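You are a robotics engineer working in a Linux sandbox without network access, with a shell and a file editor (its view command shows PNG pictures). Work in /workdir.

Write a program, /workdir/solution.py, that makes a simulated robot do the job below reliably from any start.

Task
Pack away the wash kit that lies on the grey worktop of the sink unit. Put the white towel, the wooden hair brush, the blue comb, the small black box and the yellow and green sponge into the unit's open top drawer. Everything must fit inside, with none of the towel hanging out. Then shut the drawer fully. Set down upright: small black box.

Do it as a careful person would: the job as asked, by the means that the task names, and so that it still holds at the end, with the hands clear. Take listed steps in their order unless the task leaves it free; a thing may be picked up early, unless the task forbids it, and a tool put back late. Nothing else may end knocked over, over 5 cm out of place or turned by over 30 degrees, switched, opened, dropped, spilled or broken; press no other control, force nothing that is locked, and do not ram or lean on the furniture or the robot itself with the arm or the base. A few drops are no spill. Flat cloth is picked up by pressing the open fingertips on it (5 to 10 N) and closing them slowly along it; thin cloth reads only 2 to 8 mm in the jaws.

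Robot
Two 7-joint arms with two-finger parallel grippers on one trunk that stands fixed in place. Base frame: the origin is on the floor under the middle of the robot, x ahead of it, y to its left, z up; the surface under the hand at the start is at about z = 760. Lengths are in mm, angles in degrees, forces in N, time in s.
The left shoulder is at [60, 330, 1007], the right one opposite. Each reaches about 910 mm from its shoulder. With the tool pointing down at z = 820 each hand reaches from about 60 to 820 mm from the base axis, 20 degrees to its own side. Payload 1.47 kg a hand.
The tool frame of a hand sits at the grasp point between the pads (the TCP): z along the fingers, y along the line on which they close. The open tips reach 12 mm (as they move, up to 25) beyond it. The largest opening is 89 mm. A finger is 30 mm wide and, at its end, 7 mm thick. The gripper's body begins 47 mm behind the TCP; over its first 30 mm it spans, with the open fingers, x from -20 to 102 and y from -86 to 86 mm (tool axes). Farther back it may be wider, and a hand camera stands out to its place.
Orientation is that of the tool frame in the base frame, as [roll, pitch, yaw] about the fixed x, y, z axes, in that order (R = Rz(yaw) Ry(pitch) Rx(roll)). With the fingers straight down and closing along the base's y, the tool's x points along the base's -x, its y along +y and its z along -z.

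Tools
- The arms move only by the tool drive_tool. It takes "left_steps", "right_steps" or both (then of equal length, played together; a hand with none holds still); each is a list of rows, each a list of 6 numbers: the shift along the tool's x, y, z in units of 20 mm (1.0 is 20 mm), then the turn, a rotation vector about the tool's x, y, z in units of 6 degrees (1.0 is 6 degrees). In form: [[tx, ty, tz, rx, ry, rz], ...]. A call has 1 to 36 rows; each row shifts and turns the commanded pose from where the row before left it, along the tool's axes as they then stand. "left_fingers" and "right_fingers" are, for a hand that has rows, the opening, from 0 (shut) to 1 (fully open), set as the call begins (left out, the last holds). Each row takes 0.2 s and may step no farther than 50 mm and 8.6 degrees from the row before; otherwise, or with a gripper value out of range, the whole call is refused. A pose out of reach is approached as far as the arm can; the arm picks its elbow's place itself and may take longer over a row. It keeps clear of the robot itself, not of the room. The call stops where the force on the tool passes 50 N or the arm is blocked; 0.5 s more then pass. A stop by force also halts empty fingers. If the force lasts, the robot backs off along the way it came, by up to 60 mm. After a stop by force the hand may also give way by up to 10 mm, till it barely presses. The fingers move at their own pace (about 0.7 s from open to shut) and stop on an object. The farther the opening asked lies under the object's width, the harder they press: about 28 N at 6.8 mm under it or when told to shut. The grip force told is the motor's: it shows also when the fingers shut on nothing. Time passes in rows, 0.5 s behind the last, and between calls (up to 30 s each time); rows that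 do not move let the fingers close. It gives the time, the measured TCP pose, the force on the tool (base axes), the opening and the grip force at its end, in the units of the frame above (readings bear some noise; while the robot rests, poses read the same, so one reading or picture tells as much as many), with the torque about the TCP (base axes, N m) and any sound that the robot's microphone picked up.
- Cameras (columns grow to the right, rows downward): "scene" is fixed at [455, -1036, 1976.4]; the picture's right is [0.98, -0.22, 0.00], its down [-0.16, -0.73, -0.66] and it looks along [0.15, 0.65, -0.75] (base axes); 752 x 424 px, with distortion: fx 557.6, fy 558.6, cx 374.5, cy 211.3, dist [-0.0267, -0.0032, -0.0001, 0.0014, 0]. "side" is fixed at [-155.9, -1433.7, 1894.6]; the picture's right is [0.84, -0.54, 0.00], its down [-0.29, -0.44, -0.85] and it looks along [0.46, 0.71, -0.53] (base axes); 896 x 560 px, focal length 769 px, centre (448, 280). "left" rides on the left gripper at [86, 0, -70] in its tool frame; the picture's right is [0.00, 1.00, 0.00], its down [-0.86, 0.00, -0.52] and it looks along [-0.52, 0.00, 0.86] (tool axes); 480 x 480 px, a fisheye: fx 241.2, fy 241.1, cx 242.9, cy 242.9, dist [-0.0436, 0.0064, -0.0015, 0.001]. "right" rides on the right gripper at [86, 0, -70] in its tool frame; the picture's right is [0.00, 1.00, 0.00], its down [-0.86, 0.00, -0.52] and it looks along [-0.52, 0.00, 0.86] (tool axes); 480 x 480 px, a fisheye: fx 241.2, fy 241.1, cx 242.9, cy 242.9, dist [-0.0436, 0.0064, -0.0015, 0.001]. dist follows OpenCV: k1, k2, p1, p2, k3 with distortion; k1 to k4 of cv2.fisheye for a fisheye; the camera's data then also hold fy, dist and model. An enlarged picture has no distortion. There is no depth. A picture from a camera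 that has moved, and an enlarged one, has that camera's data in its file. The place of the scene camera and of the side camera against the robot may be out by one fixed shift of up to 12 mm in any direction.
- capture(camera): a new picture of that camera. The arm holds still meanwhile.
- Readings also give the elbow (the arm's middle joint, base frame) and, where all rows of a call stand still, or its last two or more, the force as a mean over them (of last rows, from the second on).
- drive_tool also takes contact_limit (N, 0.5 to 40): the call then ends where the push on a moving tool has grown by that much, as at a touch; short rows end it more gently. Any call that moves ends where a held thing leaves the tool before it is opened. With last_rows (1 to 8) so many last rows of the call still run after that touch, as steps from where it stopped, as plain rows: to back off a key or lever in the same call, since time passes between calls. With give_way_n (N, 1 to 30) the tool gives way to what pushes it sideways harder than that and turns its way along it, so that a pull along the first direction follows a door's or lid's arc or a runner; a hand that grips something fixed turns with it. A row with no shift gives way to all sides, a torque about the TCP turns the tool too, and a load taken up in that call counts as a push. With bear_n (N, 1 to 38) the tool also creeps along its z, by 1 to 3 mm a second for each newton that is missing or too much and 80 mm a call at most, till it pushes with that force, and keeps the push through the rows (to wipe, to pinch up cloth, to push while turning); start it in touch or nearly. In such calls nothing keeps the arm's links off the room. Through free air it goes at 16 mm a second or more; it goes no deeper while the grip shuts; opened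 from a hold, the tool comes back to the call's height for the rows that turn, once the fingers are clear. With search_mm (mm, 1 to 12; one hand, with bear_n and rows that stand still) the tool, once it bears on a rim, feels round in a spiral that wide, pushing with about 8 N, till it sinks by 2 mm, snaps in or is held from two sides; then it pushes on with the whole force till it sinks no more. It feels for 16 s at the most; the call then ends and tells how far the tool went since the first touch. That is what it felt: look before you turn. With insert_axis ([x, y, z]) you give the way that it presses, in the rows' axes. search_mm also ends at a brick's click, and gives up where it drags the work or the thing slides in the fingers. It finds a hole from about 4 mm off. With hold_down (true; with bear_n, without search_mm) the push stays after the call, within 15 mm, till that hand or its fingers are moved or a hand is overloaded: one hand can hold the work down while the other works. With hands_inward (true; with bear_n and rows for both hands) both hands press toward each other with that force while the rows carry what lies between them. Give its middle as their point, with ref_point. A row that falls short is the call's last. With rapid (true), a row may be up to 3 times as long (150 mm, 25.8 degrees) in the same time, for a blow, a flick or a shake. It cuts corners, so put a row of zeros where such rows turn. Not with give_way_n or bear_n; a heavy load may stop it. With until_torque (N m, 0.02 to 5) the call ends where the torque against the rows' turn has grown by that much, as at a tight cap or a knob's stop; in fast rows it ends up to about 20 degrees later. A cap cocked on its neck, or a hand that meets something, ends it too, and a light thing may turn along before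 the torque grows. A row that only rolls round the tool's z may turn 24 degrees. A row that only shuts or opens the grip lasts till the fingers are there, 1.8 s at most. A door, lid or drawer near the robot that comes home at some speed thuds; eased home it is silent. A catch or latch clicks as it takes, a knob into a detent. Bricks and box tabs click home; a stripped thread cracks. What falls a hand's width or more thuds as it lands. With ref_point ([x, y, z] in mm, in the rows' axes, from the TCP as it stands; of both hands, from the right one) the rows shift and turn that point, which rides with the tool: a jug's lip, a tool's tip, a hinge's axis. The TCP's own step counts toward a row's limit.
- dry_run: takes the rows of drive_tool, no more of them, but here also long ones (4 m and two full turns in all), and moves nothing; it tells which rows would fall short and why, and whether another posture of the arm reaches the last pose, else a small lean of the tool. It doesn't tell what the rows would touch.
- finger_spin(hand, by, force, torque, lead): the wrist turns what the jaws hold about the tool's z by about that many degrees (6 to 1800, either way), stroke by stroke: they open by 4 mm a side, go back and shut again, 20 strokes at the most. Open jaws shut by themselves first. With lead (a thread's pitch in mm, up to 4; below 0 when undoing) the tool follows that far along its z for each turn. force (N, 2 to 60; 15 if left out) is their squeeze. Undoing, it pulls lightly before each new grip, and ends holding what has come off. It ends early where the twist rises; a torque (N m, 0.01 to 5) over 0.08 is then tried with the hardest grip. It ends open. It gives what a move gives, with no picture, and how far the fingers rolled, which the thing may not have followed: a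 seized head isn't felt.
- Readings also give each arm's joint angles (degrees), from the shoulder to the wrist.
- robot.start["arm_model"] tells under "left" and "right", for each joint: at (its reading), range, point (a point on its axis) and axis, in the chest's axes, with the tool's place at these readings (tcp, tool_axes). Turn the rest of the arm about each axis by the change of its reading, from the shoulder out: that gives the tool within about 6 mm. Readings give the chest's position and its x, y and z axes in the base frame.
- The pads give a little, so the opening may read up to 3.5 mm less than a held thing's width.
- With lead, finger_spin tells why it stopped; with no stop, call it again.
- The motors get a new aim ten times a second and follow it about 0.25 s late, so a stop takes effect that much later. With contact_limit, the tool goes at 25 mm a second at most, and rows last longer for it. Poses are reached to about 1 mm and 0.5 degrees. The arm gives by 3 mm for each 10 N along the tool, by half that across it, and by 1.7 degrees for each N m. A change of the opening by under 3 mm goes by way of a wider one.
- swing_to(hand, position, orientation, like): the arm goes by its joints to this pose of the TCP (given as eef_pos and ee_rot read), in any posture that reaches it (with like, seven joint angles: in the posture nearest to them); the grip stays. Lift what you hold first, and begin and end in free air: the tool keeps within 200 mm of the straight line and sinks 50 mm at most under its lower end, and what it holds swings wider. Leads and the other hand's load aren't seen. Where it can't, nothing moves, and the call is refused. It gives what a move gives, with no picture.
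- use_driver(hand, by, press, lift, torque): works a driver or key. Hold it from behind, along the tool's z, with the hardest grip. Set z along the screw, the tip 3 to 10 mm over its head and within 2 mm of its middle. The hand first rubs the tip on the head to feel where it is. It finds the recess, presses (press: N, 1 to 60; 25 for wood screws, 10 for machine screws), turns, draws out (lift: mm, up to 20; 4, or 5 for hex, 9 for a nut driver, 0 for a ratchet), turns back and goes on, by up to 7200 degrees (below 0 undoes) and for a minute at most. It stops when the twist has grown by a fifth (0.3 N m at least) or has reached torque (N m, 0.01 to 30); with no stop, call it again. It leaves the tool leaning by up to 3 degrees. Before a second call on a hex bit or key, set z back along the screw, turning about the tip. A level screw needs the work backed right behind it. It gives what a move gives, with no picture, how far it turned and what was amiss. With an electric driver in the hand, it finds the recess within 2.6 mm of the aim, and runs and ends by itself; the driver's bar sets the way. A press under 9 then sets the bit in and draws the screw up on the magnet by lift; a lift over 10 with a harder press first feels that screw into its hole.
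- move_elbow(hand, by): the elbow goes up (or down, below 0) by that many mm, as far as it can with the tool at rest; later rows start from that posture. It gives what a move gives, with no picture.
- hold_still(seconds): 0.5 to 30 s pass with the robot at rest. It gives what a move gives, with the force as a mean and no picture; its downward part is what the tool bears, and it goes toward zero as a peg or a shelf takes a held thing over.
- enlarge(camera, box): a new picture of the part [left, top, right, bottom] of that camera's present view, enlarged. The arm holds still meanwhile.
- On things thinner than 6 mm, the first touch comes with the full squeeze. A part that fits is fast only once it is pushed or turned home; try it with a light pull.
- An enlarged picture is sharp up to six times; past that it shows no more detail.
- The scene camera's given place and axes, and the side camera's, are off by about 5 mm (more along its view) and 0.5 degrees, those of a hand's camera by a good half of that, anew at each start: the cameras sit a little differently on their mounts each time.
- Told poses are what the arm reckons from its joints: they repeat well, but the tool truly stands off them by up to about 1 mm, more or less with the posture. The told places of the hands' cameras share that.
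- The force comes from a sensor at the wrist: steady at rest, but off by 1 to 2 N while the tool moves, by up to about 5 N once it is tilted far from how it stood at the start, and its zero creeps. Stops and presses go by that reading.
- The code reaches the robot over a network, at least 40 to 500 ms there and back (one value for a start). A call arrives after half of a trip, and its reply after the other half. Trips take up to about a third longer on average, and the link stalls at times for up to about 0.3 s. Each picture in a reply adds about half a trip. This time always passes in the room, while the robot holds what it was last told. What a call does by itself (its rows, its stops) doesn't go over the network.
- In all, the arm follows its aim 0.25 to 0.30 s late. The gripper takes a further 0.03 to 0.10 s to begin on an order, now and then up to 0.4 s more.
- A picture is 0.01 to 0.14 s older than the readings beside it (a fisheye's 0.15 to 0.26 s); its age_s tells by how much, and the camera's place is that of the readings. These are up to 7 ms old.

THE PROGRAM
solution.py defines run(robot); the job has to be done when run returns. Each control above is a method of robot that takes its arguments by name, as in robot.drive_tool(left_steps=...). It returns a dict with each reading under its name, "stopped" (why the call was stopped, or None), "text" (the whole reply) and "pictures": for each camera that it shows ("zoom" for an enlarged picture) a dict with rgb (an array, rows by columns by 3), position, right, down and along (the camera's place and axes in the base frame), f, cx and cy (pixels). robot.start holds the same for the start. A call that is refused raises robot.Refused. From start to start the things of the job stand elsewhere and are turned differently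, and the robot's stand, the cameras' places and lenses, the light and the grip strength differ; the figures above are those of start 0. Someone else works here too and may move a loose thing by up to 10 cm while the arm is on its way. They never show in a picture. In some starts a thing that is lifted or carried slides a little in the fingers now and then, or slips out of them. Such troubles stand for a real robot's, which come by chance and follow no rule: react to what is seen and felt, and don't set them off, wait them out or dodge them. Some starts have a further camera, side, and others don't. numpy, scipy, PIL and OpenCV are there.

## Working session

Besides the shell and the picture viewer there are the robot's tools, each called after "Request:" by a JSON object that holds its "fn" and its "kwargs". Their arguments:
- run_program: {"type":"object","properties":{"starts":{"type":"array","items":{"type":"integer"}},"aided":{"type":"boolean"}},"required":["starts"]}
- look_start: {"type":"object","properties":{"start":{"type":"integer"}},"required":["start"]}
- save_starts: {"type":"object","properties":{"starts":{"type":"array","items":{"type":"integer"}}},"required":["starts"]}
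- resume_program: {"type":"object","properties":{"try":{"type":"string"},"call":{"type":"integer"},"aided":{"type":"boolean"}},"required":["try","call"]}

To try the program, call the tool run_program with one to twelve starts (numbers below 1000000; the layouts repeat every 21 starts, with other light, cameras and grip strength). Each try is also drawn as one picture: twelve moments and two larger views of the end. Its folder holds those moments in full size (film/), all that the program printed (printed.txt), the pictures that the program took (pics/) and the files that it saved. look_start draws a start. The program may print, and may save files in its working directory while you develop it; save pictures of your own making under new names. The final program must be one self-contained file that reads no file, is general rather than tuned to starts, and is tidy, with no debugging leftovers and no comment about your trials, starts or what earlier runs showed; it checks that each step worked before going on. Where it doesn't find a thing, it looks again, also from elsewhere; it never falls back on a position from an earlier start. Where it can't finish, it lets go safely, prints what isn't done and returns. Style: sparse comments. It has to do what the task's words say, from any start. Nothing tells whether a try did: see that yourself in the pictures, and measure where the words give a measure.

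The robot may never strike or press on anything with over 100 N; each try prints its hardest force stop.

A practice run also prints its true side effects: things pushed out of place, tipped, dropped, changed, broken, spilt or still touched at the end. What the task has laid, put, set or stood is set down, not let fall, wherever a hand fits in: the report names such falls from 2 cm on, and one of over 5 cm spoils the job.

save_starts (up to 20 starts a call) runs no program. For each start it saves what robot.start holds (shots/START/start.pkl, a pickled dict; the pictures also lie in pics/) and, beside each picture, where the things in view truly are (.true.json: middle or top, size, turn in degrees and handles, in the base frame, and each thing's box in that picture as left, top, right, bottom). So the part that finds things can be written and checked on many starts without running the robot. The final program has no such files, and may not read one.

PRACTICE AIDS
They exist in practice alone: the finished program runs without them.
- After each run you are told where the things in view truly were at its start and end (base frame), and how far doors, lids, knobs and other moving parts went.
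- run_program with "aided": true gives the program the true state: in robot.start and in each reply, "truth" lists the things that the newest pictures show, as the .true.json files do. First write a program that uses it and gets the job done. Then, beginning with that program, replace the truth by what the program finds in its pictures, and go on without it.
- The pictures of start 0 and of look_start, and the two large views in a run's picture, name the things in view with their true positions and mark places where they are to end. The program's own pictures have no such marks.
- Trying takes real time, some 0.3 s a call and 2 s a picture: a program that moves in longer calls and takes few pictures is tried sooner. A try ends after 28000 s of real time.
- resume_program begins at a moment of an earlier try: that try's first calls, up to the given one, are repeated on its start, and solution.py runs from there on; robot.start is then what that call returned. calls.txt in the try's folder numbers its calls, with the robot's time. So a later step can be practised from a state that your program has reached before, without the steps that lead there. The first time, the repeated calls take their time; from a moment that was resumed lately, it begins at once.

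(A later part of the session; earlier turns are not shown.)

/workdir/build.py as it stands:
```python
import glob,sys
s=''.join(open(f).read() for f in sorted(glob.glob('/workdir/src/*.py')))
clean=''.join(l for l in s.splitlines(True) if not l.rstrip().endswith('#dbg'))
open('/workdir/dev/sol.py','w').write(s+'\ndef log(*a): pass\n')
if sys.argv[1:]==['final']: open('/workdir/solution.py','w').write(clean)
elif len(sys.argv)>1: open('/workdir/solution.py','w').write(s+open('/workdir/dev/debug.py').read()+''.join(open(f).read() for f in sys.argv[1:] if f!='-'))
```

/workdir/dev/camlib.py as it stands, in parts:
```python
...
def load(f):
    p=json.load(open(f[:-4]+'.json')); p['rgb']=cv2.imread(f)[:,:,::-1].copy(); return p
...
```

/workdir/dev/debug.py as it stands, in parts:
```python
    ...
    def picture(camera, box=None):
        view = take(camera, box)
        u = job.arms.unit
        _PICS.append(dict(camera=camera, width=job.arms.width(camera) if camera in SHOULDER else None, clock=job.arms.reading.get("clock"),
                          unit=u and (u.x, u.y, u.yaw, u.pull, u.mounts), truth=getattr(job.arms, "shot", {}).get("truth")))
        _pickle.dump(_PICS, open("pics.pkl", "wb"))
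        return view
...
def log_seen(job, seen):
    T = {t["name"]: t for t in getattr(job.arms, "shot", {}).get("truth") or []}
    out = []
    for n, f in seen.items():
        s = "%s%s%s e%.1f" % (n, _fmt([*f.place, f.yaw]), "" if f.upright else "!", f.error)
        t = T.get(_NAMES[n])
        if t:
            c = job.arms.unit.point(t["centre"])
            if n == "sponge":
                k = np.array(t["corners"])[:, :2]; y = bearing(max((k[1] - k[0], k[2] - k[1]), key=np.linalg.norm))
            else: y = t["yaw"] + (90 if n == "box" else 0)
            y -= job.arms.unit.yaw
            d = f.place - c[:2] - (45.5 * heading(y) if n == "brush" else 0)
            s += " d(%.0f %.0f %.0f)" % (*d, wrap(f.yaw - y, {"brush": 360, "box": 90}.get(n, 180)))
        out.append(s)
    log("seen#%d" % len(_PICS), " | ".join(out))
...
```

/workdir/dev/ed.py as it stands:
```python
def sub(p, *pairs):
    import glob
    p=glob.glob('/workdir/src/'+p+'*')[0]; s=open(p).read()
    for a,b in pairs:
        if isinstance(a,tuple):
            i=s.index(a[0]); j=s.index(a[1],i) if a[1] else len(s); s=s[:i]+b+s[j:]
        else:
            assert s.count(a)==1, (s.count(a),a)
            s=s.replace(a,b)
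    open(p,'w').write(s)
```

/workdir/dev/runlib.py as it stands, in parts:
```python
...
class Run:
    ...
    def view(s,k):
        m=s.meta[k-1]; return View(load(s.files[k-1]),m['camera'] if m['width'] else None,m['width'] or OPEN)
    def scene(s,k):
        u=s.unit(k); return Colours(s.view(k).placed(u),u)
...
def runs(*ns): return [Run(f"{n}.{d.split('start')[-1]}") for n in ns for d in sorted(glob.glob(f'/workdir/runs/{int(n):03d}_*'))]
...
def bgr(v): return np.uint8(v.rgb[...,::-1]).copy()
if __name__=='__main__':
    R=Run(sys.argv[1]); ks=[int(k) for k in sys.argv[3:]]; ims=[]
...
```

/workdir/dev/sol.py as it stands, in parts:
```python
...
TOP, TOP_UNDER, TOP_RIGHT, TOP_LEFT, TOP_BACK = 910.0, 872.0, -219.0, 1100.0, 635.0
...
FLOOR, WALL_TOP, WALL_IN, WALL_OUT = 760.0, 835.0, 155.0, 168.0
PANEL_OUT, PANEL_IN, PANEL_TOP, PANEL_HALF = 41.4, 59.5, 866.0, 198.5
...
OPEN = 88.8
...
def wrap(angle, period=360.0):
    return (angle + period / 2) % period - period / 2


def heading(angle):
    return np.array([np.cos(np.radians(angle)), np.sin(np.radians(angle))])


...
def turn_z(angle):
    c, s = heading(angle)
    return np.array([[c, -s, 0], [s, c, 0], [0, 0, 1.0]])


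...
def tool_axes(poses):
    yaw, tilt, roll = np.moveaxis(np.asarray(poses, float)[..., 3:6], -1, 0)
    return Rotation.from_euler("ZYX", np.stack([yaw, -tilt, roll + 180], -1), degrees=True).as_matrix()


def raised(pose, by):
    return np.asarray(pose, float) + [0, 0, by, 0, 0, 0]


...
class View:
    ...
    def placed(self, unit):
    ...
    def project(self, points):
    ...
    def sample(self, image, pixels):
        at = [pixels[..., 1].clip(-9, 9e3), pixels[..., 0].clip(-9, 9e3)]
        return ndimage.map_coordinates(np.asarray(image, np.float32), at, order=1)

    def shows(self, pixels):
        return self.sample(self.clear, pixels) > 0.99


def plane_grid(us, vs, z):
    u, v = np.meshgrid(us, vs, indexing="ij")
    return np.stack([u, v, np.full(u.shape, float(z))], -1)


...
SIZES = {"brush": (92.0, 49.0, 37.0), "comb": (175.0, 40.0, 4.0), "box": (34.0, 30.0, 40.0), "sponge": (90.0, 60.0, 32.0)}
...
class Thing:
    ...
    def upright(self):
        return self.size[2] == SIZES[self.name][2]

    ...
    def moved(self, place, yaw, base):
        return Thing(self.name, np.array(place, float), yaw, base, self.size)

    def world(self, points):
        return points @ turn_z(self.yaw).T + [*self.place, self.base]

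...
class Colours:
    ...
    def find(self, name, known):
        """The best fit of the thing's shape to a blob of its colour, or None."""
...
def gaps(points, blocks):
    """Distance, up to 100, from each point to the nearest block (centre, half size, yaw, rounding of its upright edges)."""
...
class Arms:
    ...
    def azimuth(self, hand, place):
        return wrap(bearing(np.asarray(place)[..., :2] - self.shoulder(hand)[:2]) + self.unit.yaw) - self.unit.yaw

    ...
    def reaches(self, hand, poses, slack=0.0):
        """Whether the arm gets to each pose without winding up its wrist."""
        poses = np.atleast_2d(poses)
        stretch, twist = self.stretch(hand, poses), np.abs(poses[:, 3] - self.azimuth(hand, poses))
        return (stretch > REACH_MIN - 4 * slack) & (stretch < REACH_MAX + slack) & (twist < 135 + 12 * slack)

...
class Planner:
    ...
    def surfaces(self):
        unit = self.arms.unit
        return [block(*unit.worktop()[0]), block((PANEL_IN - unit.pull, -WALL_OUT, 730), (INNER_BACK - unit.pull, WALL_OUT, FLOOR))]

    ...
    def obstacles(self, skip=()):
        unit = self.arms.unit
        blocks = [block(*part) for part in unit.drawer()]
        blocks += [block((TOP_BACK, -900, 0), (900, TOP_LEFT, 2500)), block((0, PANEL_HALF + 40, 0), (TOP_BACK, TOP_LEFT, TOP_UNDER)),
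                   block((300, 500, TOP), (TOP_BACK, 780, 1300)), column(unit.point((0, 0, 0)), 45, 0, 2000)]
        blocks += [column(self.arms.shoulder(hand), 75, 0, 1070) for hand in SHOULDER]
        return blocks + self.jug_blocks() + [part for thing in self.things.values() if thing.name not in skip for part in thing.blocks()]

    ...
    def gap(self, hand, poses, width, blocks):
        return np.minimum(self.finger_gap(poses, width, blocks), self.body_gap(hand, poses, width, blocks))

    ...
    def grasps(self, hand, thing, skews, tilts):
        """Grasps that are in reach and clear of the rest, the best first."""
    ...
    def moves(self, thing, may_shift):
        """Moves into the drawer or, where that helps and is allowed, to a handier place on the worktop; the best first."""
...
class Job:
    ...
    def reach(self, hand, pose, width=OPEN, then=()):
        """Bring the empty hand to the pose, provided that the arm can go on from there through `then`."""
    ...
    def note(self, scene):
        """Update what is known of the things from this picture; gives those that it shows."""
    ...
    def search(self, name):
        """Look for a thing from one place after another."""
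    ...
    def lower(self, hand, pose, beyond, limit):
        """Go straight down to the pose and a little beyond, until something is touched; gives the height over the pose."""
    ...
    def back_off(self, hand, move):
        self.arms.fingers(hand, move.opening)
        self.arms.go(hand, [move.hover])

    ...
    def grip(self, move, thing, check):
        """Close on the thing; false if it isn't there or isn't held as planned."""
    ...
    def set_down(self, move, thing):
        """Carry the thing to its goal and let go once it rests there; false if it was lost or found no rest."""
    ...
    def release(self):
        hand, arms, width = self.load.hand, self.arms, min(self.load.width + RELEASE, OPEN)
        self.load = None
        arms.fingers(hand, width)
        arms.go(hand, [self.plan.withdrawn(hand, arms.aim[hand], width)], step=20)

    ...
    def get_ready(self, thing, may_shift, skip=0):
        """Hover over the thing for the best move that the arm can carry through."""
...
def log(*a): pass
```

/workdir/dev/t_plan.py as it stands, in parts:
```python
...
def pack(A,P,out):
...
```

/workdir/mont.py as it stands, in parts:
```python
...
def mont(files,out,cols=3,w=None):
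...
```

View /workdir/pics/m.png

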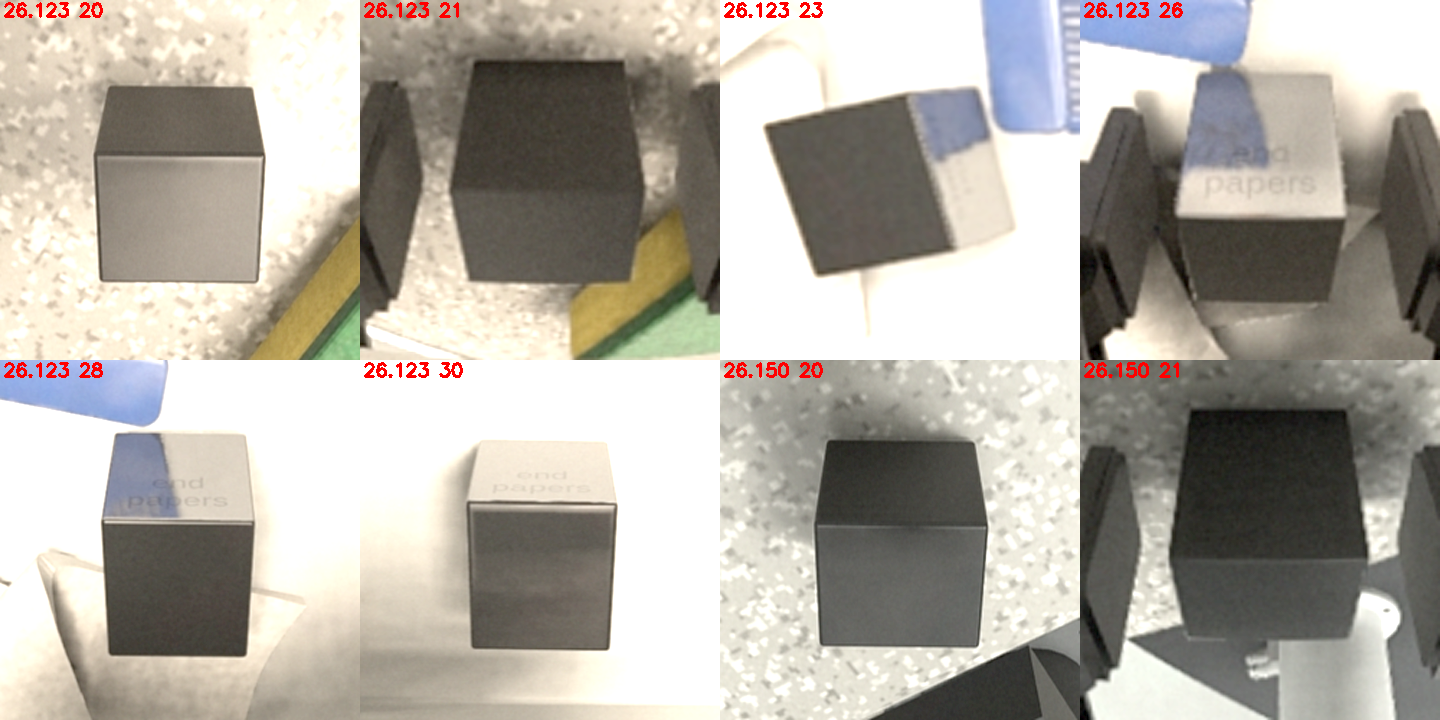

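```bash
cd /workdir/dev && cat > t_label.py <<'E'
from runlib import *
def face(v,b,k,ppm=4):
    n=np.r_[heading(90*k),0]; t=np.r_[heading(90*k+90),0]; d,w=(b.size[0],b.size[1]) if k%2==0 else (b.size[1],b.size[0])
    zs=np.arange(b.size[2]+2,-2,-1/ppm); xs=np.arange(-19,19,1/ppm)
    P=b.world(n*d/2+xs[None,:,None]*t+zs[:,None,None]*[0,0,1.])
    c=b.world(n*d/2+[0,0,20]); way=v.origin-c; cos=(turn_z(b.yaw)@n)@way/np.linalg.norm(way)
    px=v.project(P).astype(np.float32)
    return cv2.remap(bgr(v),px[...,0],px[...,1],cv2.INTER_CUBIC),cos,np.linalg.norm(way)/v.focal[0]
if __name__=='__main__':
  ims=[]
  for R in runs(23,25,26):
    for k in range(5,len(R)+1):
        if 'zoom' not in R.files[k-1]: continue
        if R.view(k).focal[0]<600: continue
        for kk in (k,k+1):
            if kk>len(R): continue
            S=R.scene(kk); b=S.find('box',{}) if kk==k else b
            if not b or b.error>2 or not b.upright: break
            for j in (0,2):
                im,cos,px=face(S.view,b,j)
                if cos>0.3:
                    im=np.uint8(np.clip(im/np.percentile(im[20:-20,25:-25],98)*230,0,255)); cv2.putText(im,f'{R.name} {kk}',(1,12),0,.45,(0,0,255),1); ims.append(im)
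  print(len(ims)); mont(ims[:70],'/workdir/pics/m.png',10)
E
python3 t_label.py
```

```text
40/workdir/dev/t_label.py:22: RuntimeWarning: invalid value encountered in divide
  im=np.uint8(np.clip(im/np.percentile(im[20:-20,25:-25],98)*230,0,255)); cv2.putText(im,f'{R.name} {kk}',(1,12),0,.45,(0,0,255),1); ims.append(im)
/workdir/dev/t_label.py:22: RuntimeWarning: invalid value encountered in cast
  im=np.uint8(np.clip(im/np.percentile(im[20:-20,25:-25],98)*230,0,255)); cv2.putText(im,f'{R.name} {kk}',(1,12),0,.45,(0,0,255),1); ims.append(im)
```

View /workdir/pics/m.png

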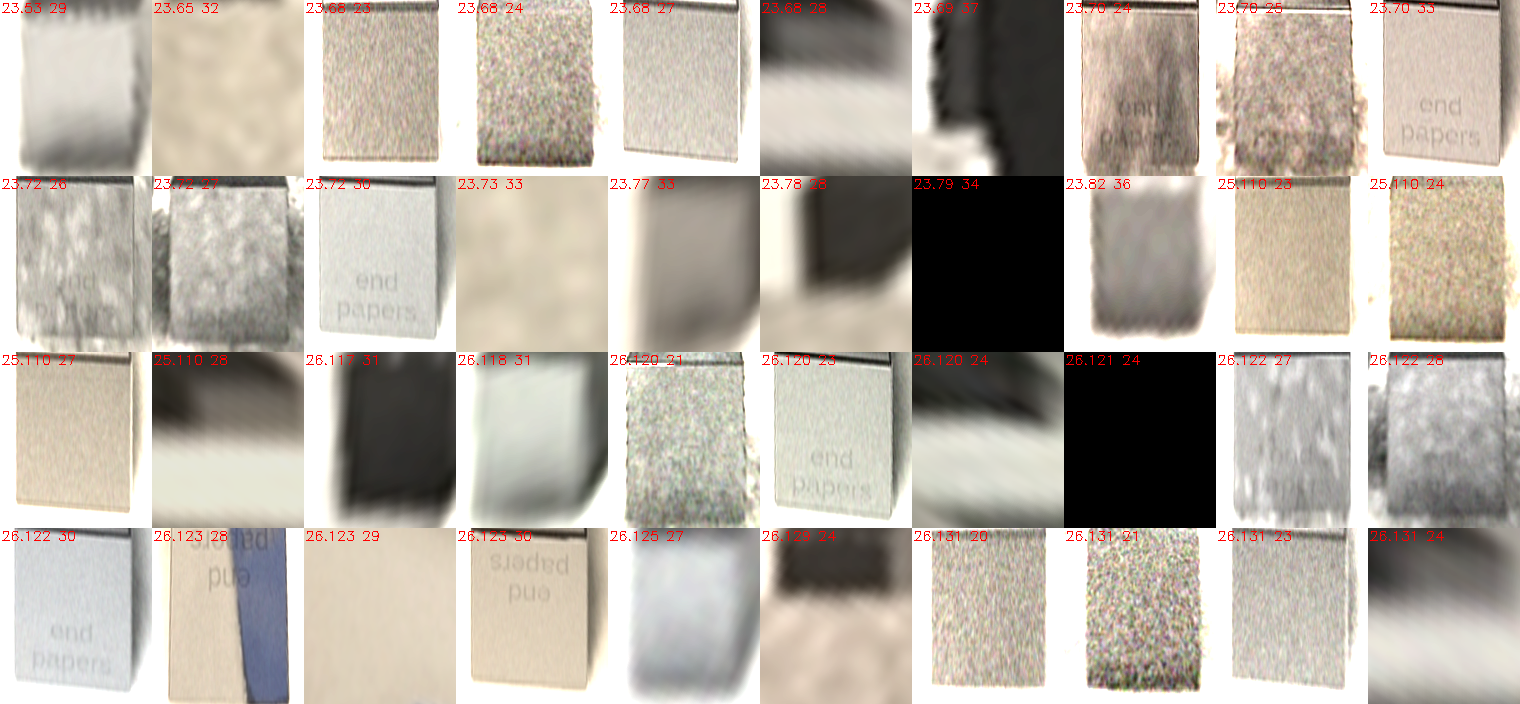

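```bash
cd /workdir/dev && cat > /tmp/t.py <<'E'
from t_label import *
ims=[]
for n,k in (('23.70',33),('23.72',30),('26.120',23),('26.122',30)):
    R=Run(n); S=R.scene(k); b=S.find('box',{})
    im,cos,px=max((face(S.view,b,j,12) for j in (0,2)),key=lambda r:r[1]); print(cos,px,b)
    g=im.mean(2); g=g/cv2.GaussianBlur(g,(0,0),25); g=np.uint8(np.clip((cv2.GaussianBlur(g,(0,0),1.5)-0.85)*1200,0,255))
    g=cv2.cvtColor(g,cv2.COLOR_GRAY2BGR)
    for z in range(0,41,5): cv2.line(g,(0,(42-z)*12),(30,(42-z)*12),(0,0,255)); cv2.putText(g,str(z),(0,(42-z)*12-2),0,.4,(0,0,255))
    for x in range(-15,16,5): cv2.line(g,((x+19)*12,200),((x+19)*12,230),(0,0,255))
    ims.append(g)
mont(ims,'/workdir/pics/m.png',4)
E
PYTHONPATH=.:$PYTHONPATH python3 /tmp/t.py
```

```text
0.35962142301625266 0.3078854711876085 Thing(name='box', place=array([-190.85293527,   99.48578072]), yaw=np.float64(92.0366801033395), base=760.0, size=(34.0, 30.0, 40.0), error=np.float64(1.5470081658925314))
0.3986259524108438 0.3285304398977973 Thing(name='box', place=array([-190.52520179,  115.71013893]), yaw=np.float64(91.60340513447653), base=760.0, size=(34.0, 30.0, 40.0), error=np.float64(1.5653946701475716))
0.3369431574469308 0.3102350367312044 Thing(name='box', place=array([-192.43147906,   98.48408731]), yaw=np.float64(92.1607989145659), base=760.0, size=(34.0, 30.0, 40.0), error=np.float64(1.5801161811185915))
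0.3515979453567935 0.3122311364143102 Thing(name='box', place=array([-191.34523144,  100.82711463]), yaw=np.float64(92.05433420047652), base=760.0, size=(34.0, 30.0, 40.0), error=np.float64(1.5090903443118946))
```

View /workdir/pics/m.png

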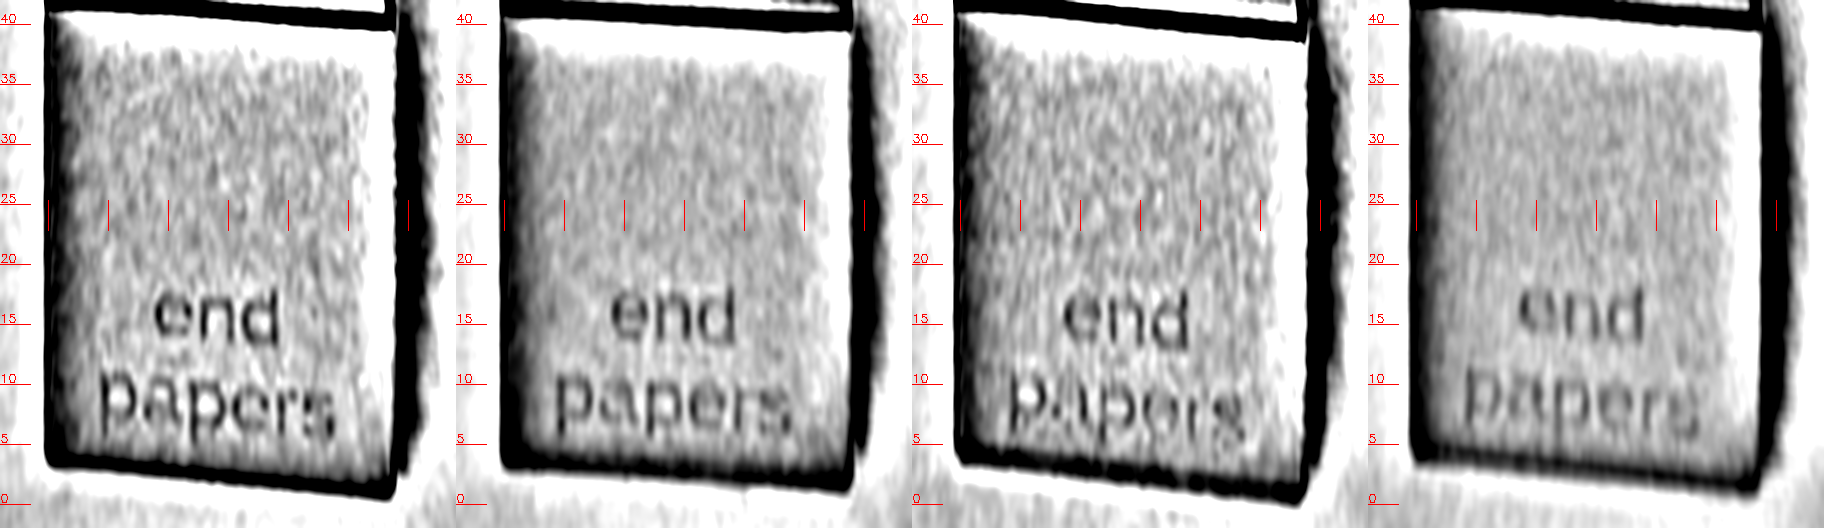

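```bash
cd /workdir/dev && python3 -c "import cv2;print(cv2.__version__)"; cat > ../src/43_label.py <<'E'


LETTERING = {"end": (-5.2, 5.2, 13.4, 18.8), "papers": (-9.8, 9.8, 4.6, 10.0)}
LABEL_CELL = 0.2


@functools.cache
def lettering():
    """The words on the box's label, as ink over a sheet that spans -11 to 11 mm across and 21 to 3 mm in height."""
    sheet = np.zeros((int(18 / LABEL_CELL), int(22 / LABEL_CELL)), np.float32)
    for word, (left, right, low, high) in LETTERING.items():
        ink = cv2.putText(np.zeros((160, 420), np.uint8), word, (10, 110), cv2.FONT_HERSHEY_SIMPLEX, 3, 255, 5)
        x, y, width, height = cv2.boundingRect(ink)
        left, right, top, bottom = (round(d / LABEL_CELL) for d in (left + 11, right + 11, 21 - high, 21 - low))
        sheet[top:bottom, left:right] = cv2.resize(ink[y:y + height, x:x + width], (right - left, bottom - top), interpolation=cv2.INTER_AREA)
    return strokes(-sheet)


def strokes(image):
    return np.float32(ndimage.gaussian_filter(image, (2.0, 1.3)) - ndimage.gaussian_filter(image, (6, 4)))


def box_axis(box, k):
    """The direction, up to its sign, of the box's own k-th axis: through the label, across it, or from foot to top."""
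    return turn_z(box.yaw)[:, box.size.index(SIZES["box"][k])]


def read_label(view, box, side):
    """Where the box's top points, if the face on this side (1 or -1) shows the label's words; else None."""
    scores = np.zeros(2)
    for k, turn in itertools.product((0, 1), (-4, -2, 0, 2, 4)):
        trial = replace(box, yaw=box.yaw + turn)
        normal, up = side * box_axis(trial, 0), (1 - 2 * k) * box_axis(trial, 2)
        face = plane_grid(np.arange(6, -22, -LABEL_CELL), np.arange(-14, 14, LABEL_CELL), SIZES["box"][0] / 2)
        pixels = view.project(box.world(np.array([0, 0, box.size[2] / 2])) + face @ [up, np.cross(up, normal), normal])
        if view.shows(pixels).all():
            detail = strokes(view.sample(view.log, pixels))
            limit = 2.5 * np.median(np.abs(detail))
            scores[k] = max(scores[k], cv2.matchTemplate(detail.clip(-limit, limit), lettering(), cv2.TM_CCOEFF_NORMED).max())
    log("label", scores * 100)  #dbg
    return (1 - 2 * scores.argmax()) * box_axis(box, 2) if scores.max() > max(0.3, scores.min() + 0.1) else None
E
cd .. && python3 build.py && cd dev && cat > t_label2.py <<'E'
from runlib import *
import sol,time
hits=[]
sol.log=lambda *a: hits.append(a)
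import os
if os.path.exists('/tmp/lab.pkl') and len(sys.argv)<2: data=pickle.load(open('/tmp/lab.pkl','rb'))
else:
  data=[]
  for R in runs(*(sys.argv[1:] or (19,21,22,23,25,26))):
    for k in range(5,len(R)+1):
        if 'zoom' not in R.files[k-1] or R.view(k).focal[0]<600: continue
        S=R.scene(k); b=S.find('box',{})
        if b and b.error<3: data.append((R.name,k,S.view,b))
  if len(sys.argv)<2: pickle.dump(data,open('/tmp/lab.pkl','wb'))
for name,k,v,b in data:
    for side in (1,-1):
        n=side*box_axis(b,0); way=v.origin-b.world(np.array([0,0,20.]))-17*n; cos=n@way/np.linalg.norm(way)
        if cos<0.15: continue
        hits.clear(); up=read_label(v,b,side); print(name,k,'cos %.2f'%cos,'drawer' if b.in_drawer else 'top',np.round(hits[-1][1]),None if up is None else np.round(up))
cv2.imwrite('/workdir/pics/m.png',cv2.resize(np.uint8((lettering()*1.5+128).clip(0,255)),None,fx=4,fy=4))
E
python3 t_label2.py
```

```text
4.12.0
19.43 29 cos 0.61 top [54. 11.] [0. 0. 1.]
19.59 28 cos 0.35 top [36. 11.] [0. 0. 1.]
19.59 32 cos 0.35 drawer [54. 14.] [0. 0. 1.]
22.60 24 cos 0.96 top [12. 13.] None
22.60 28 cos 0.36 drawer [15. 10.] None
22.60 30 cos 0.35 drawer [19. 12.] None
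22.61 28 cos 0.35 drawer [17. 17.] None
22.61 30 cos 0.35 drawer [18. 16.] None
22.61 34 cos 0.35 top [19. 14.] None
22.61 42 cos 0.34 top [17. 15.] None
23.68 23 cos 0.36 top [13. 15.] None
23.68 27 cos 0.36 drawer [16. 12.] None
23.70 24 cos 0.36 top [40. 14.] [0. 0. 1.]
23.70 29 cos 0.36 drawer [63. 17.] [0. 0. 1.]
23.70 33 cos 0.36 drawer [66. 14.] [0. 0. 1.]
23.72 26 cos 0.37 top [33. 14.] [0. 0. 1.]
23.72 30 cos 0.40 drawer [61. 15.] [0. 0. 1.]
25.110 23 cos 0.34 top [16. 13.] None
25.110 27 cos 0.35 drawer [19. 15.] None
26.120 20 cos 0.29 top [39. 12.] [0. 0. 1.]
26.120 23 cos 0.34 drawer [59. 17.] [0. 0. 1.]
26.122 27 cos 0.36 top [36. 11.] [0. 0. 1.]
26.122 30 cos 0.35 drawer [60. 15.] [0. 0. 1.]
26.123 28 cos 0.35 drawer [14. 23.] None
26.123 30 cos 0.33 drawer [17. 69.] [-0. -0. -1.]
26.131 20 cos 0.35 top [17. 12.] None
26.131 23 cos 0.35 drawer [19. 17.] None
```

```bash
cd /workdir/dev && cp -r ../src /tmp/src_before_label && cat > /tmp/e.py <<'E'
from ed import sub
sub('43',("np.arange(6, -22, -LABEL_CELL), np.arange(-14, 14, LABEL_CELL)","np.arange(8, -24, -LABEL_CELL), np.arange(-15, 15, LABEL_CELL)"))
sub('40',
(("    @property\n    def upright(self):","    @property\n    def overhangs"),'''    @property
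    def stands(self):
        """Whether it has its usual height; the box may still be upside down."""
        return self.size[2] == SIZES[self.name][2]

'''))
sub('60',
(("def holds(thing):","    options = {"),'''def holds(thing, flip):
    """Ways to take a thing: turn of the hand, offset along the jaws, width in the jaws, tips' height, cost."""
    length, width, _ = thing.size
    if flip:
        return [(turn, 4 * np.sign(flip) * np.cos(np.radians(turn)), width, 3, 0) for turn in (0, 180)]
    if thing.name == "box":
        return [(turn, shift, length if turn % 180 else width, height, 2 * abs(shift) + height)
                for turn in (0, 90, 180, 270) for shift in (0, -8, 8) for height in (6, 14)]
'''),
("""        self.jug, self.heap = None, np.zeros((0, 2))
""","""        self.jug, self.heap, self.box_up = None, np.zeros((0, 2)), np.array([0.0, 0.0, 1.0])

    def toppled(self, thing):
        return thing.name == "box" and (not thing.stands or self.box_up is not None and self.box_up[2] < -0.5)

    def stowed(self, thing):
        return thing.in_drawer and not self.toppled(thing)
"""),
("""    @staticmethod
    def hovers(""",'''    def label_views(self, hand, box, normal):
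        """Poses from which the hand's camera sees the side of the box that has this normal, the best first."""
        blocks = self.obstacles() + self.surfaces()
        foot = box.world(np.array([0, 0, 6])) + 19 * normal
        for slope, distance, off, tilt in itertools.product((1.3, 1.9, 2.8), (220, 290), (0, -40, 40), (CAMERA_LEAN, 10, 50)):
            way = (normal + [0, 0, slope]) / np.hypot(1, slope)
            pose = np.r_[foot + distance * way, self.arms.azimuth(hand, foot) + off, tilt, 0]
            pose[:3] -= tool_axes(pose) @ CAMERA_PLACE
            _, down, ahead = CAMERA_AXES @ (-way @ tool_axes(pose))
            in_sight = ahead > 0.72 and down < 0.35 and gaps(foot + np.outer(np.arange(0, 200, 6), way), blocks).min() > 0
            if in_sight and self.arms.reaches(hand, pose, -5)[0] and self.gap(hand, pose, OPEN, blocks)[0] > 20:
                yield pose

    @staticmethod
    def hovers('''),
("CAMERA_PLACE, CAMERA_LEAN = np.array([86.0, 0.0, -70.0]), 31.0\n",""),
("    def grasps(self, hand, thing, skews, tilts):","    def grasps(self, hand, thing, skews, tilts, flip):"),
("for hold in holds(thing) for","for hold in holds(thing, flip) for"),
("        places = thing.world(np.outer(shift, [1, 0, 0]))\n","        places = thing.world(np.c_[(shift * heading(turn % 180)).T, 0 * shift])\n"),
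("""                    held = thing.moved(places[k, :2] - shift[k] * heading(thing.yaw + skew[k]), thing.yaw + skew[k], thing.base)
""","""                    yaw = thing.yaw + skew[k]
                    held = thing.moved(places[k, :2] - shift[k] * heading(yaw + turn[k] % 180), yaw, thing.base)
"""),
("`flip` stands the thing on its end.","`flip` tips the thing by a quarter turn."),
("size = SIZES[thing.name] if flip else thing.size","size = thing.size[::-1] if flip else thing.size"),
("""        if thing.name == "box" and not thing.upright:
""","""        if self.toppled(thing):
"""),
("""            for grasp in itertools.islice(self.grasps(hand, thing, skews, tilts), 10 * bool(len(places))):
                if not flip or abs(wrap(grasp.grasp[3] - thing.yaw, 180)) < 45:
""","""            for grasp in itertools.islice(self.grasps(hand, thing, skews, tilts, flip), 10 * bool(len(places))):
                if not flip or self.box_up is None or flip * heading(grasp.grasp[3]) @ self.box_up[:2] > -45:
"""),
(("            over = [raised(goal, PANEL_TOP","    def moves(self"),'''            path += [start, *[detour] * bool(aside), via]
            endings = [[end]]
            if base == FLOOR and height > TOP:
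                above = raised(goal, 30 if len(self.things) == len(SIZES) else PANEL_TOP + 12 - FLOOR)
                endings = [[np.r_[u, end[1:]], above] for u in (-80, -115) if u > end[0] + 20] + [[end, above]]
            for ending in endings:
                way = [*path, *ending, goal]
                yield [pose for pose, last in zip(way, [move.grasp] + way) if np.abs(pose - last).max() > 1]

'''))
sub('10',("OPEN = 88.8\n","""OPEN = 88.8
CAMERA_PLACE, CAMERA_LEAN = np.array([86.0, 0.0, -70.0]), 31.0
CAMERA_AXES = np.array([[0, 1, 0], [-0.857, 0, -0.516], [-0.516, 0, 0.857]])
"""))
sub('20',("np.array([[0, 1, 0], [-0.857, 0, -0.516], [-0.516, 0, 0.857]]).T @ self.axes","CAMERA_AXES.T @ self.axes"),
("(points - [86, 0, -70]) @ tool","(points - CAMERA_PLACE) @ tool"))
sub('70',
("        self.towel, self.empty_drawer = np.zeros((0, 2)), None\n","        self.towel, self.empty_drawer, self.label_sought = np.zeros((0, 2)), None, None\n"),
(("    def close_look(self","    def lower(self"),'''    def zoom_on(self, hand, view, thing, half):
        middle = thing.world(np.array([0, 0, thing.size[2] / 2]))
        col, row = view.placed(self.arms.unit).project(middle).clip(half, np.array(view.size) - half - 1).astype(int).tolist()
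        return self.arms.picture(hand, [col - half, row - half, col + half, row + half])

    def close_look(self, hand, thing):
        """The thing as the hand's camera sees it from where it is, or None."""
        self.plan.things[thing.name] = thing
        view = self.arms.picture(hand)
        seen = self.note(self.scene(view)).get(thing.name)
        if thing.name == "box":
            zoom = self.note(self.scene(self.zoom_on(hand, view, seen or thing, 80))).get("box")
            seen = next((fit for fit in (zoom, seen) if fit and fit.error < 3.5), None)
        self.plan.things[thing.name] = seen
        if not seen:
            del self.plan.things[thing.name]
        return seen

    def check_box(self, box):
        """After a fall, find out from the words on its side where the box's top points."""
        plan, hand = self.plan, self.hand
        if plan.box_up is not None and (abs(plan.box_up[2]) > 0.5) != box.stands:
            plan.box_up = None
        if plan.box_up is not None or self.label_sought is not None and np.linalg.norm(self.label_sought - box.place) < 6:
            return
        self.label_sought, normal = box.place, box_axis(box, 0)
        for side in (1, -1) if abs(normal[2]) < 0.5 else ():
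            poses = itertools.islice(plan.label_views(hand, box, side * normal), 4)
            if plan.box_up is None and any(self.reach(hand, pose) for pose in poses):
                view = self.zoom_on(hand, self.arms.picture(hand), box, 48)
                plan.box_up = read_label(view.placed(self.arms.unit), box, side)
        log("box up", plan.box_up)  #dbg

    def settled(self, thing):
        if thing and thing.name == "box":
            self.check_box(thing)
        return bool(thing) and self.plan.stowed(thing)

'''),
(("    def pack(self, name):","    def push_drawer"),'''    def pack(self, name):
        """Bring the thing into the drawer; one that has slipped is picked up again and set down, where the hand fits in."""
        plan, shifts, doubted, failed = self.plan, 0, False, []
        for _ in range(14):
            thing = plan.things.get(name) or self.search(name)
            move = thing and self.get_ready(thing, shifts < 3)
            if not move:
                if not thing or doubted:
                    break
                doubted = True
                del plan.things[name]
                continue
            seen = self.close_look(move.hand, thing)
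            if self.settled(seen) and name not in self.fallen:
                return True
            if not seen or np.linalg.norm(seen.place - thing.place) > 30:
                continue
            repeats = sum(np.linalg.norm(place - seen.place) < 8 for place in failed)
            move = self.get_ready(seen, shifts < 3, 2 * max(repeats - 1, 0))
            if not move:
                break
            log("move", name, move.grasp, move.opening, move.path[0][2] - move.grasp[2], move.path[-1], len(move.path))  #dbg
            if not self.grip(move, seen, check=not repeats):
                failed.append(seen.place)
                self.back_off(move.hand, move)
                continue
            self.fallen.add(name)
            if self.set_down(move, seen):
                self.fallen.discard(name)
                shifts += not move.goal.in_drawer and move.goal.size == seen.size
            if self.settled(self.close_look(move.hand, move.goal)) and name not in self.fallen:
                return True
        return self.settled(plan.things.get(name))

'''),
("""        self.load = move
""","""        self.load, box_up = move, self.plan.box_up
        if thing.name == "box":
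            self.plan.box_up = self.label_sought = None
"""),
("""        self.release()
        return rested
""","""        if rested and thing.name == "box" and box_up is not None:
            self.plan.box_up = tool_axes(goal) @ (box_up @ tool_axes(move.grasp))
        self.release()
        return rested
"""),
("if thing and not thing.stowed:","if thing and not self.plan.stowed(thing):"),
)
E
PYTHONPATH=. python3 /tmp/e.py && sed -i 's/f\.upright/f.stands/' debug.py && grep -n "upright\|\.stowed" ../src/*.py; cd .. && python3 build.py && cd dev && python3 t_plan.py 0 3 5 11 13 15 | cut -c1-150; cat t_lying.py
```

```text
../src/50_arms.py:30:    """Distance, up to 100, from each point to the nearest block (centre, half size, yaw, rounding of its upright edges)."""
../src/70_job.py:158:        return bool(thing) and self.plan.stowed(thing)
../src/70_job.py:422:            if thing and not self.plan.stowed(thing):
0 [('right', 1), ('left', 1)] ['(-167 5 1066 -7 31 0)', '(185 186 1186 22 31 0)', '(205 -20 1175 -28 41 0)']
   brush right (191 48 944 21 15) o75 s594 j43 h12 n5 d0 -> (-190 -89 794 90 15) s310  route 1 0.3s
   comb right (213 140 938 0 20) o66 s595 j43 h12 n4 d-0 -> (31 40 938 0 20) s414 FETCH route 1 0.3s
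   comb right (-24 40 920 0 0) o66 s446 j43 h26 n5 d14 -> (-112 0 784 -90 0) s332  route 1 0.2s
   box right (289 315 942 52 55) o60 s629 j43 h12 n4 d0 -> (66 15 942 30 55) s368 FETCH route 2 0.2s
   box right (75 20 949 30 0) o60 s549 j43 h12 n5 d0 -> (-190 110 799 90 0) s258  route 1 0.2s
   sponge right (310 220 939 -27 55) o86 s635 j43 h12 n4 d0 -> (94 24 939 -30 55) s384 FETCH route 2 0.3s
   sponge right (100 20 936 -30 0) o86 s568 j43 h12 n5 d0 -> (-112 94 786 -90 0) s331  route 1 0.3s
3 [('left', 1), ('right', 1)] ['(-144 35 1066 -68 31 0)', '(182 202 1186 -3 31 0)', '(256 -31 1186 -50 31 0)']
   brush left (249 51 942 -13 5) o75 s589 j43 h12 n5 d0 -> (-190 -85 792 -90 5) s420  route 1 0.3s
   comb left (262 185 934 3 0) o66 s557 j43 h12 n4 d-0 -> (28 40 934 0 0) s458 FETCH route 2 0.3s
   comb left (-24 40 920 0 0) o66 s423 j43 h26 n5 d14 -> (-112 0 784 -90 0) s383  route 1 0.2s
   box left (56 271 949 -32 0) o60 s360 j43 h12 n5 d0 -> (-200 100 799 -90 0) s261  route 2 0.2s
   sponge left (182 291 937 -33 -5) o86 s476 j43 h12 n5 d0 -> (-112 93 787 -90 -5) s320  route 1 0.3s
5 [('left', 1), ('right', 1)] ['(-135 37 1066 -83 31 0)', '(185 214 1186 -21 31 0)', '(255 21 1175 -73 41 0)']
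   brush left (53 -79 943 -86 10) o75 s605 j43 h12 n5 d0 -> (-181 -17 793 -120 10) s478  route 1 0.4s
   comb left (275 86 937 -52 10) o66 s583 j43 h65 n4 d-0 -> (34 10 937 -0 10) s543 FETCH route 2 0.4s
   comb left (-24 10 920 0 0) o66 s536 j43 h26 n5 d14 -> (-92 0 784 -90 0) s506  route 1 0.3s
   box left (130 84 941 -67 0) o56 s544 j43 h12 n5 d0 -> (-190 100 791 -90 0) s396  route 2 0.1s
   sponge left (129 313 936 32 0) o86 s385 j43 h12 n5 d0 -> (-112 94 786 -90 0) s410  route 1 0.3s
11 [('left', 1), ('right', 1)] ['(-135 37 1066 -83 31 0)', '(185 214 1186 -21 31 0)', '(255 21 1175 -73 41 0)']
   brush left (108 38 941 20 0) o75 s569 j43 h12 n5 d0 -> (-190 -14 791 -90 0) s510  route 1 0.3s
   comb left (144 162 934 -15 0) o66 s490 j43 h12 n4 d-0 -> (28 40 934 0 0) s531 FETCH route 1 0.3s
   comb left (-24 40 920 0 0) o66 s509 j43 h26 n5 d14 -> (-112 0 784 -90 0) s502  route 1 0.2s
   box left (287 248 943 -136 -10) o60 s531 j11 h12 n5 d0 -> (-190 90 793 -90 -10) s451  route 2 0.8s
   sponge left (69 274 936 -77 0) o86 s369 j43 h12 n5 d0 -> (-112 94 786 -90 0) s410  route 1 0.2s
13 [('right', 1), ('left', 1)] ['(-167 4 1066 -7 31 0)', '(147 156 1175 31 41 0)', '(199 -35 1175 -17 41 0)']
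   brush right (64 68 941 88 0) o75 s582 j43 h12 n4 d0 -> (-180 -14 791 90 0) s316  route 1 0.3s
   comb right (194 182 938 -9 25) o66 s616 j43 h12 n4 d-0 -> (29 -120 938 0 25) s466 FETCH route 1 0.3s
   comb right (-24 -120 920 0 0) o66 s517 j43 h26 n5 d14 -> (-112 -104 784 90 0) s404  route 1 0.2s
   box right (240 8 944 40 45) o60 s626 j43 h12 n4 d0 -> (67 -9 944 30 45) s444 FETCH route 2 0.2s
   box right (74 -6 942 30 5) o60 s576 j43 h12 n5 d0 -> (-190 101 792 -90 5) s308  route 1 0.1s
   sponge right (102 308 939 32 15) o86 s599 j43 h12 n5 d0 -> (-112 92 789 90 15) s379  route 1 0.2s
15 [('left', 1), ('right', 1)] ['(-135 37 1066 -83 31 0)', '(185 214 1186 -21 31 0)', '(255 21 1175 -73 41 0)']
   brush left (277 108 943 11 10) o75 s591 j43 h65 n5 d0 -> (-181 -17 793 -120 10) s478  route 1 0.6s
   comb left (50 -10 934 -114 0) o66 s583 j43 h12 n4 d-0 -> (28 -10 934 0 0) s575 FETCH route 1 0.3s
   comb left (-24 -10 920 -0 0) o66 s555 j43 h26 n5 d14 -> (-92 0 784 -90 0) s506  route 1 0.2s
   box left (186 60 941 -10 0) o56 s593 j43 h12 n5 d0 -> (-190 100 791 -90 0) s396  route 2 0.2s
   sponge left (175 312 936 36 0) o86 s418 j43 h12 n5 d0 -> (-112 94 786 -90 0) s410  route 1 0.3s
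from t_plan import *
rng=np.random.default_rng(int(sys.argv[1])); N=int(sys.argv[2]); tot=[0,0]
for i in map(int,sys.argv[3:]):
    for trial in range(N):
        A,P=setup(i); A.aim[P.hands[0]]=next(P.viewpoints(P.hands[0],(-130,0,780),390))
        for m in ('brush','comb'): P.things[m]=Thing(m,np.array(SLOTS[m],float),90.,FLOOR,SIZES[m])
        P.things['brush'].place[1]=-5; 
        inside=trial%2; o=P.things['box']
        for _ in range(200):
            pl=np.array([rng.uniform(-260,-60),rng.uniform(-130,130)]) if inside else o.place+rng.uniform(0,1)*((60,20)-o.place)+rng.normal(0,15,2)
            t=Thing('box',pl,rng.uniform(0,180),FLOOR if inside else TOP,resting_shapes('box')[1+trial//2%2])
            pts=t.world(t.footprint())
            if gaps(pts+[0,0,2],P.obstacles(('box',))).min()>3: break
        P.things['box']=t; ok=False; t0=time.time(); steps=[]; shifts=0
        for k in range(7):
            m=next(P.moves(P.things['box'],shifts<2),None)
            if not m: break
            P.things['box']=m.goal; steps.append(m); shifts+=not m.goal.in_drawer
            if m.goal.stowed: ok=True; break
        tot[0]+=ok; tot[1]+=1
        print(i,'ok ' if ok else 'BAD',f(t.place),'%.0f'%wrap(t.yaw),'gap %.0f'%gaps(pts+[0,0,2],P.obstacles(('box',))).min(),[f(m.grasp[3:5])+'>'+f(m.path[-1][[0,1,3,4]]) for m in steps],'%.1fs'%(time.time()-t0),flush=True)
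print(tot)
```

```bash
cd /workdir; wc -l src/*.py; ls dev; cat build.py
```

```text
    75 src/10_models.py
   105 src/20_camera.py
   160 src/30_unit.py
   308 src/40_things.py
    41 src/43_label.py
    74 src/45_cloth.py
   220 src/50_arms.py
   422 src/60_plan.py
   452 src/70_job.py
  1857 total
L
base0.py
brush.py
camlib.py
debug.py
ed.py
fitdim.py
hand.py
jugpics.py
jugs.json
jugs.py
lay.py
ortho.py
runlib.py
sol.py
t_cover.py
t_jug.py
t_jug2.py
t_jug3.py
t_label.py
t_label2.py
t_lying.py
t_plan.py
t_plan2.py
t_stance.py
t_things.py
t_unit.py
v1.py
v2.py
v3.py
v4.py
v5.py
v6.py
v7.py
v8.py
v9.py
x_light.py
x_short.py
x_survey.py
x_swing.py
x_topple.py
x_trace.py
import glob,sys
s=''.join(open(f).read() for f in sorted(glob.glob('/workdir/src/*.py')))
clean=''.join(l for l in s.splitlines(True) if not l.rstrip().endswith('#dbg'))
open('/workdir/dev/sol.py','w').write(s+'\ndef log(*a): pass\n')
if sys.argv[1:]==['final']: open('/workdir/solution.py','w').write(clean)
elif len(sys.argv)>1: open('/workdir/solution.py','w').write(s+open('/workdir/dev/debug.py').read()+''.join(open(f).read() for f in sys.argv[1:] if f!='-'))
```

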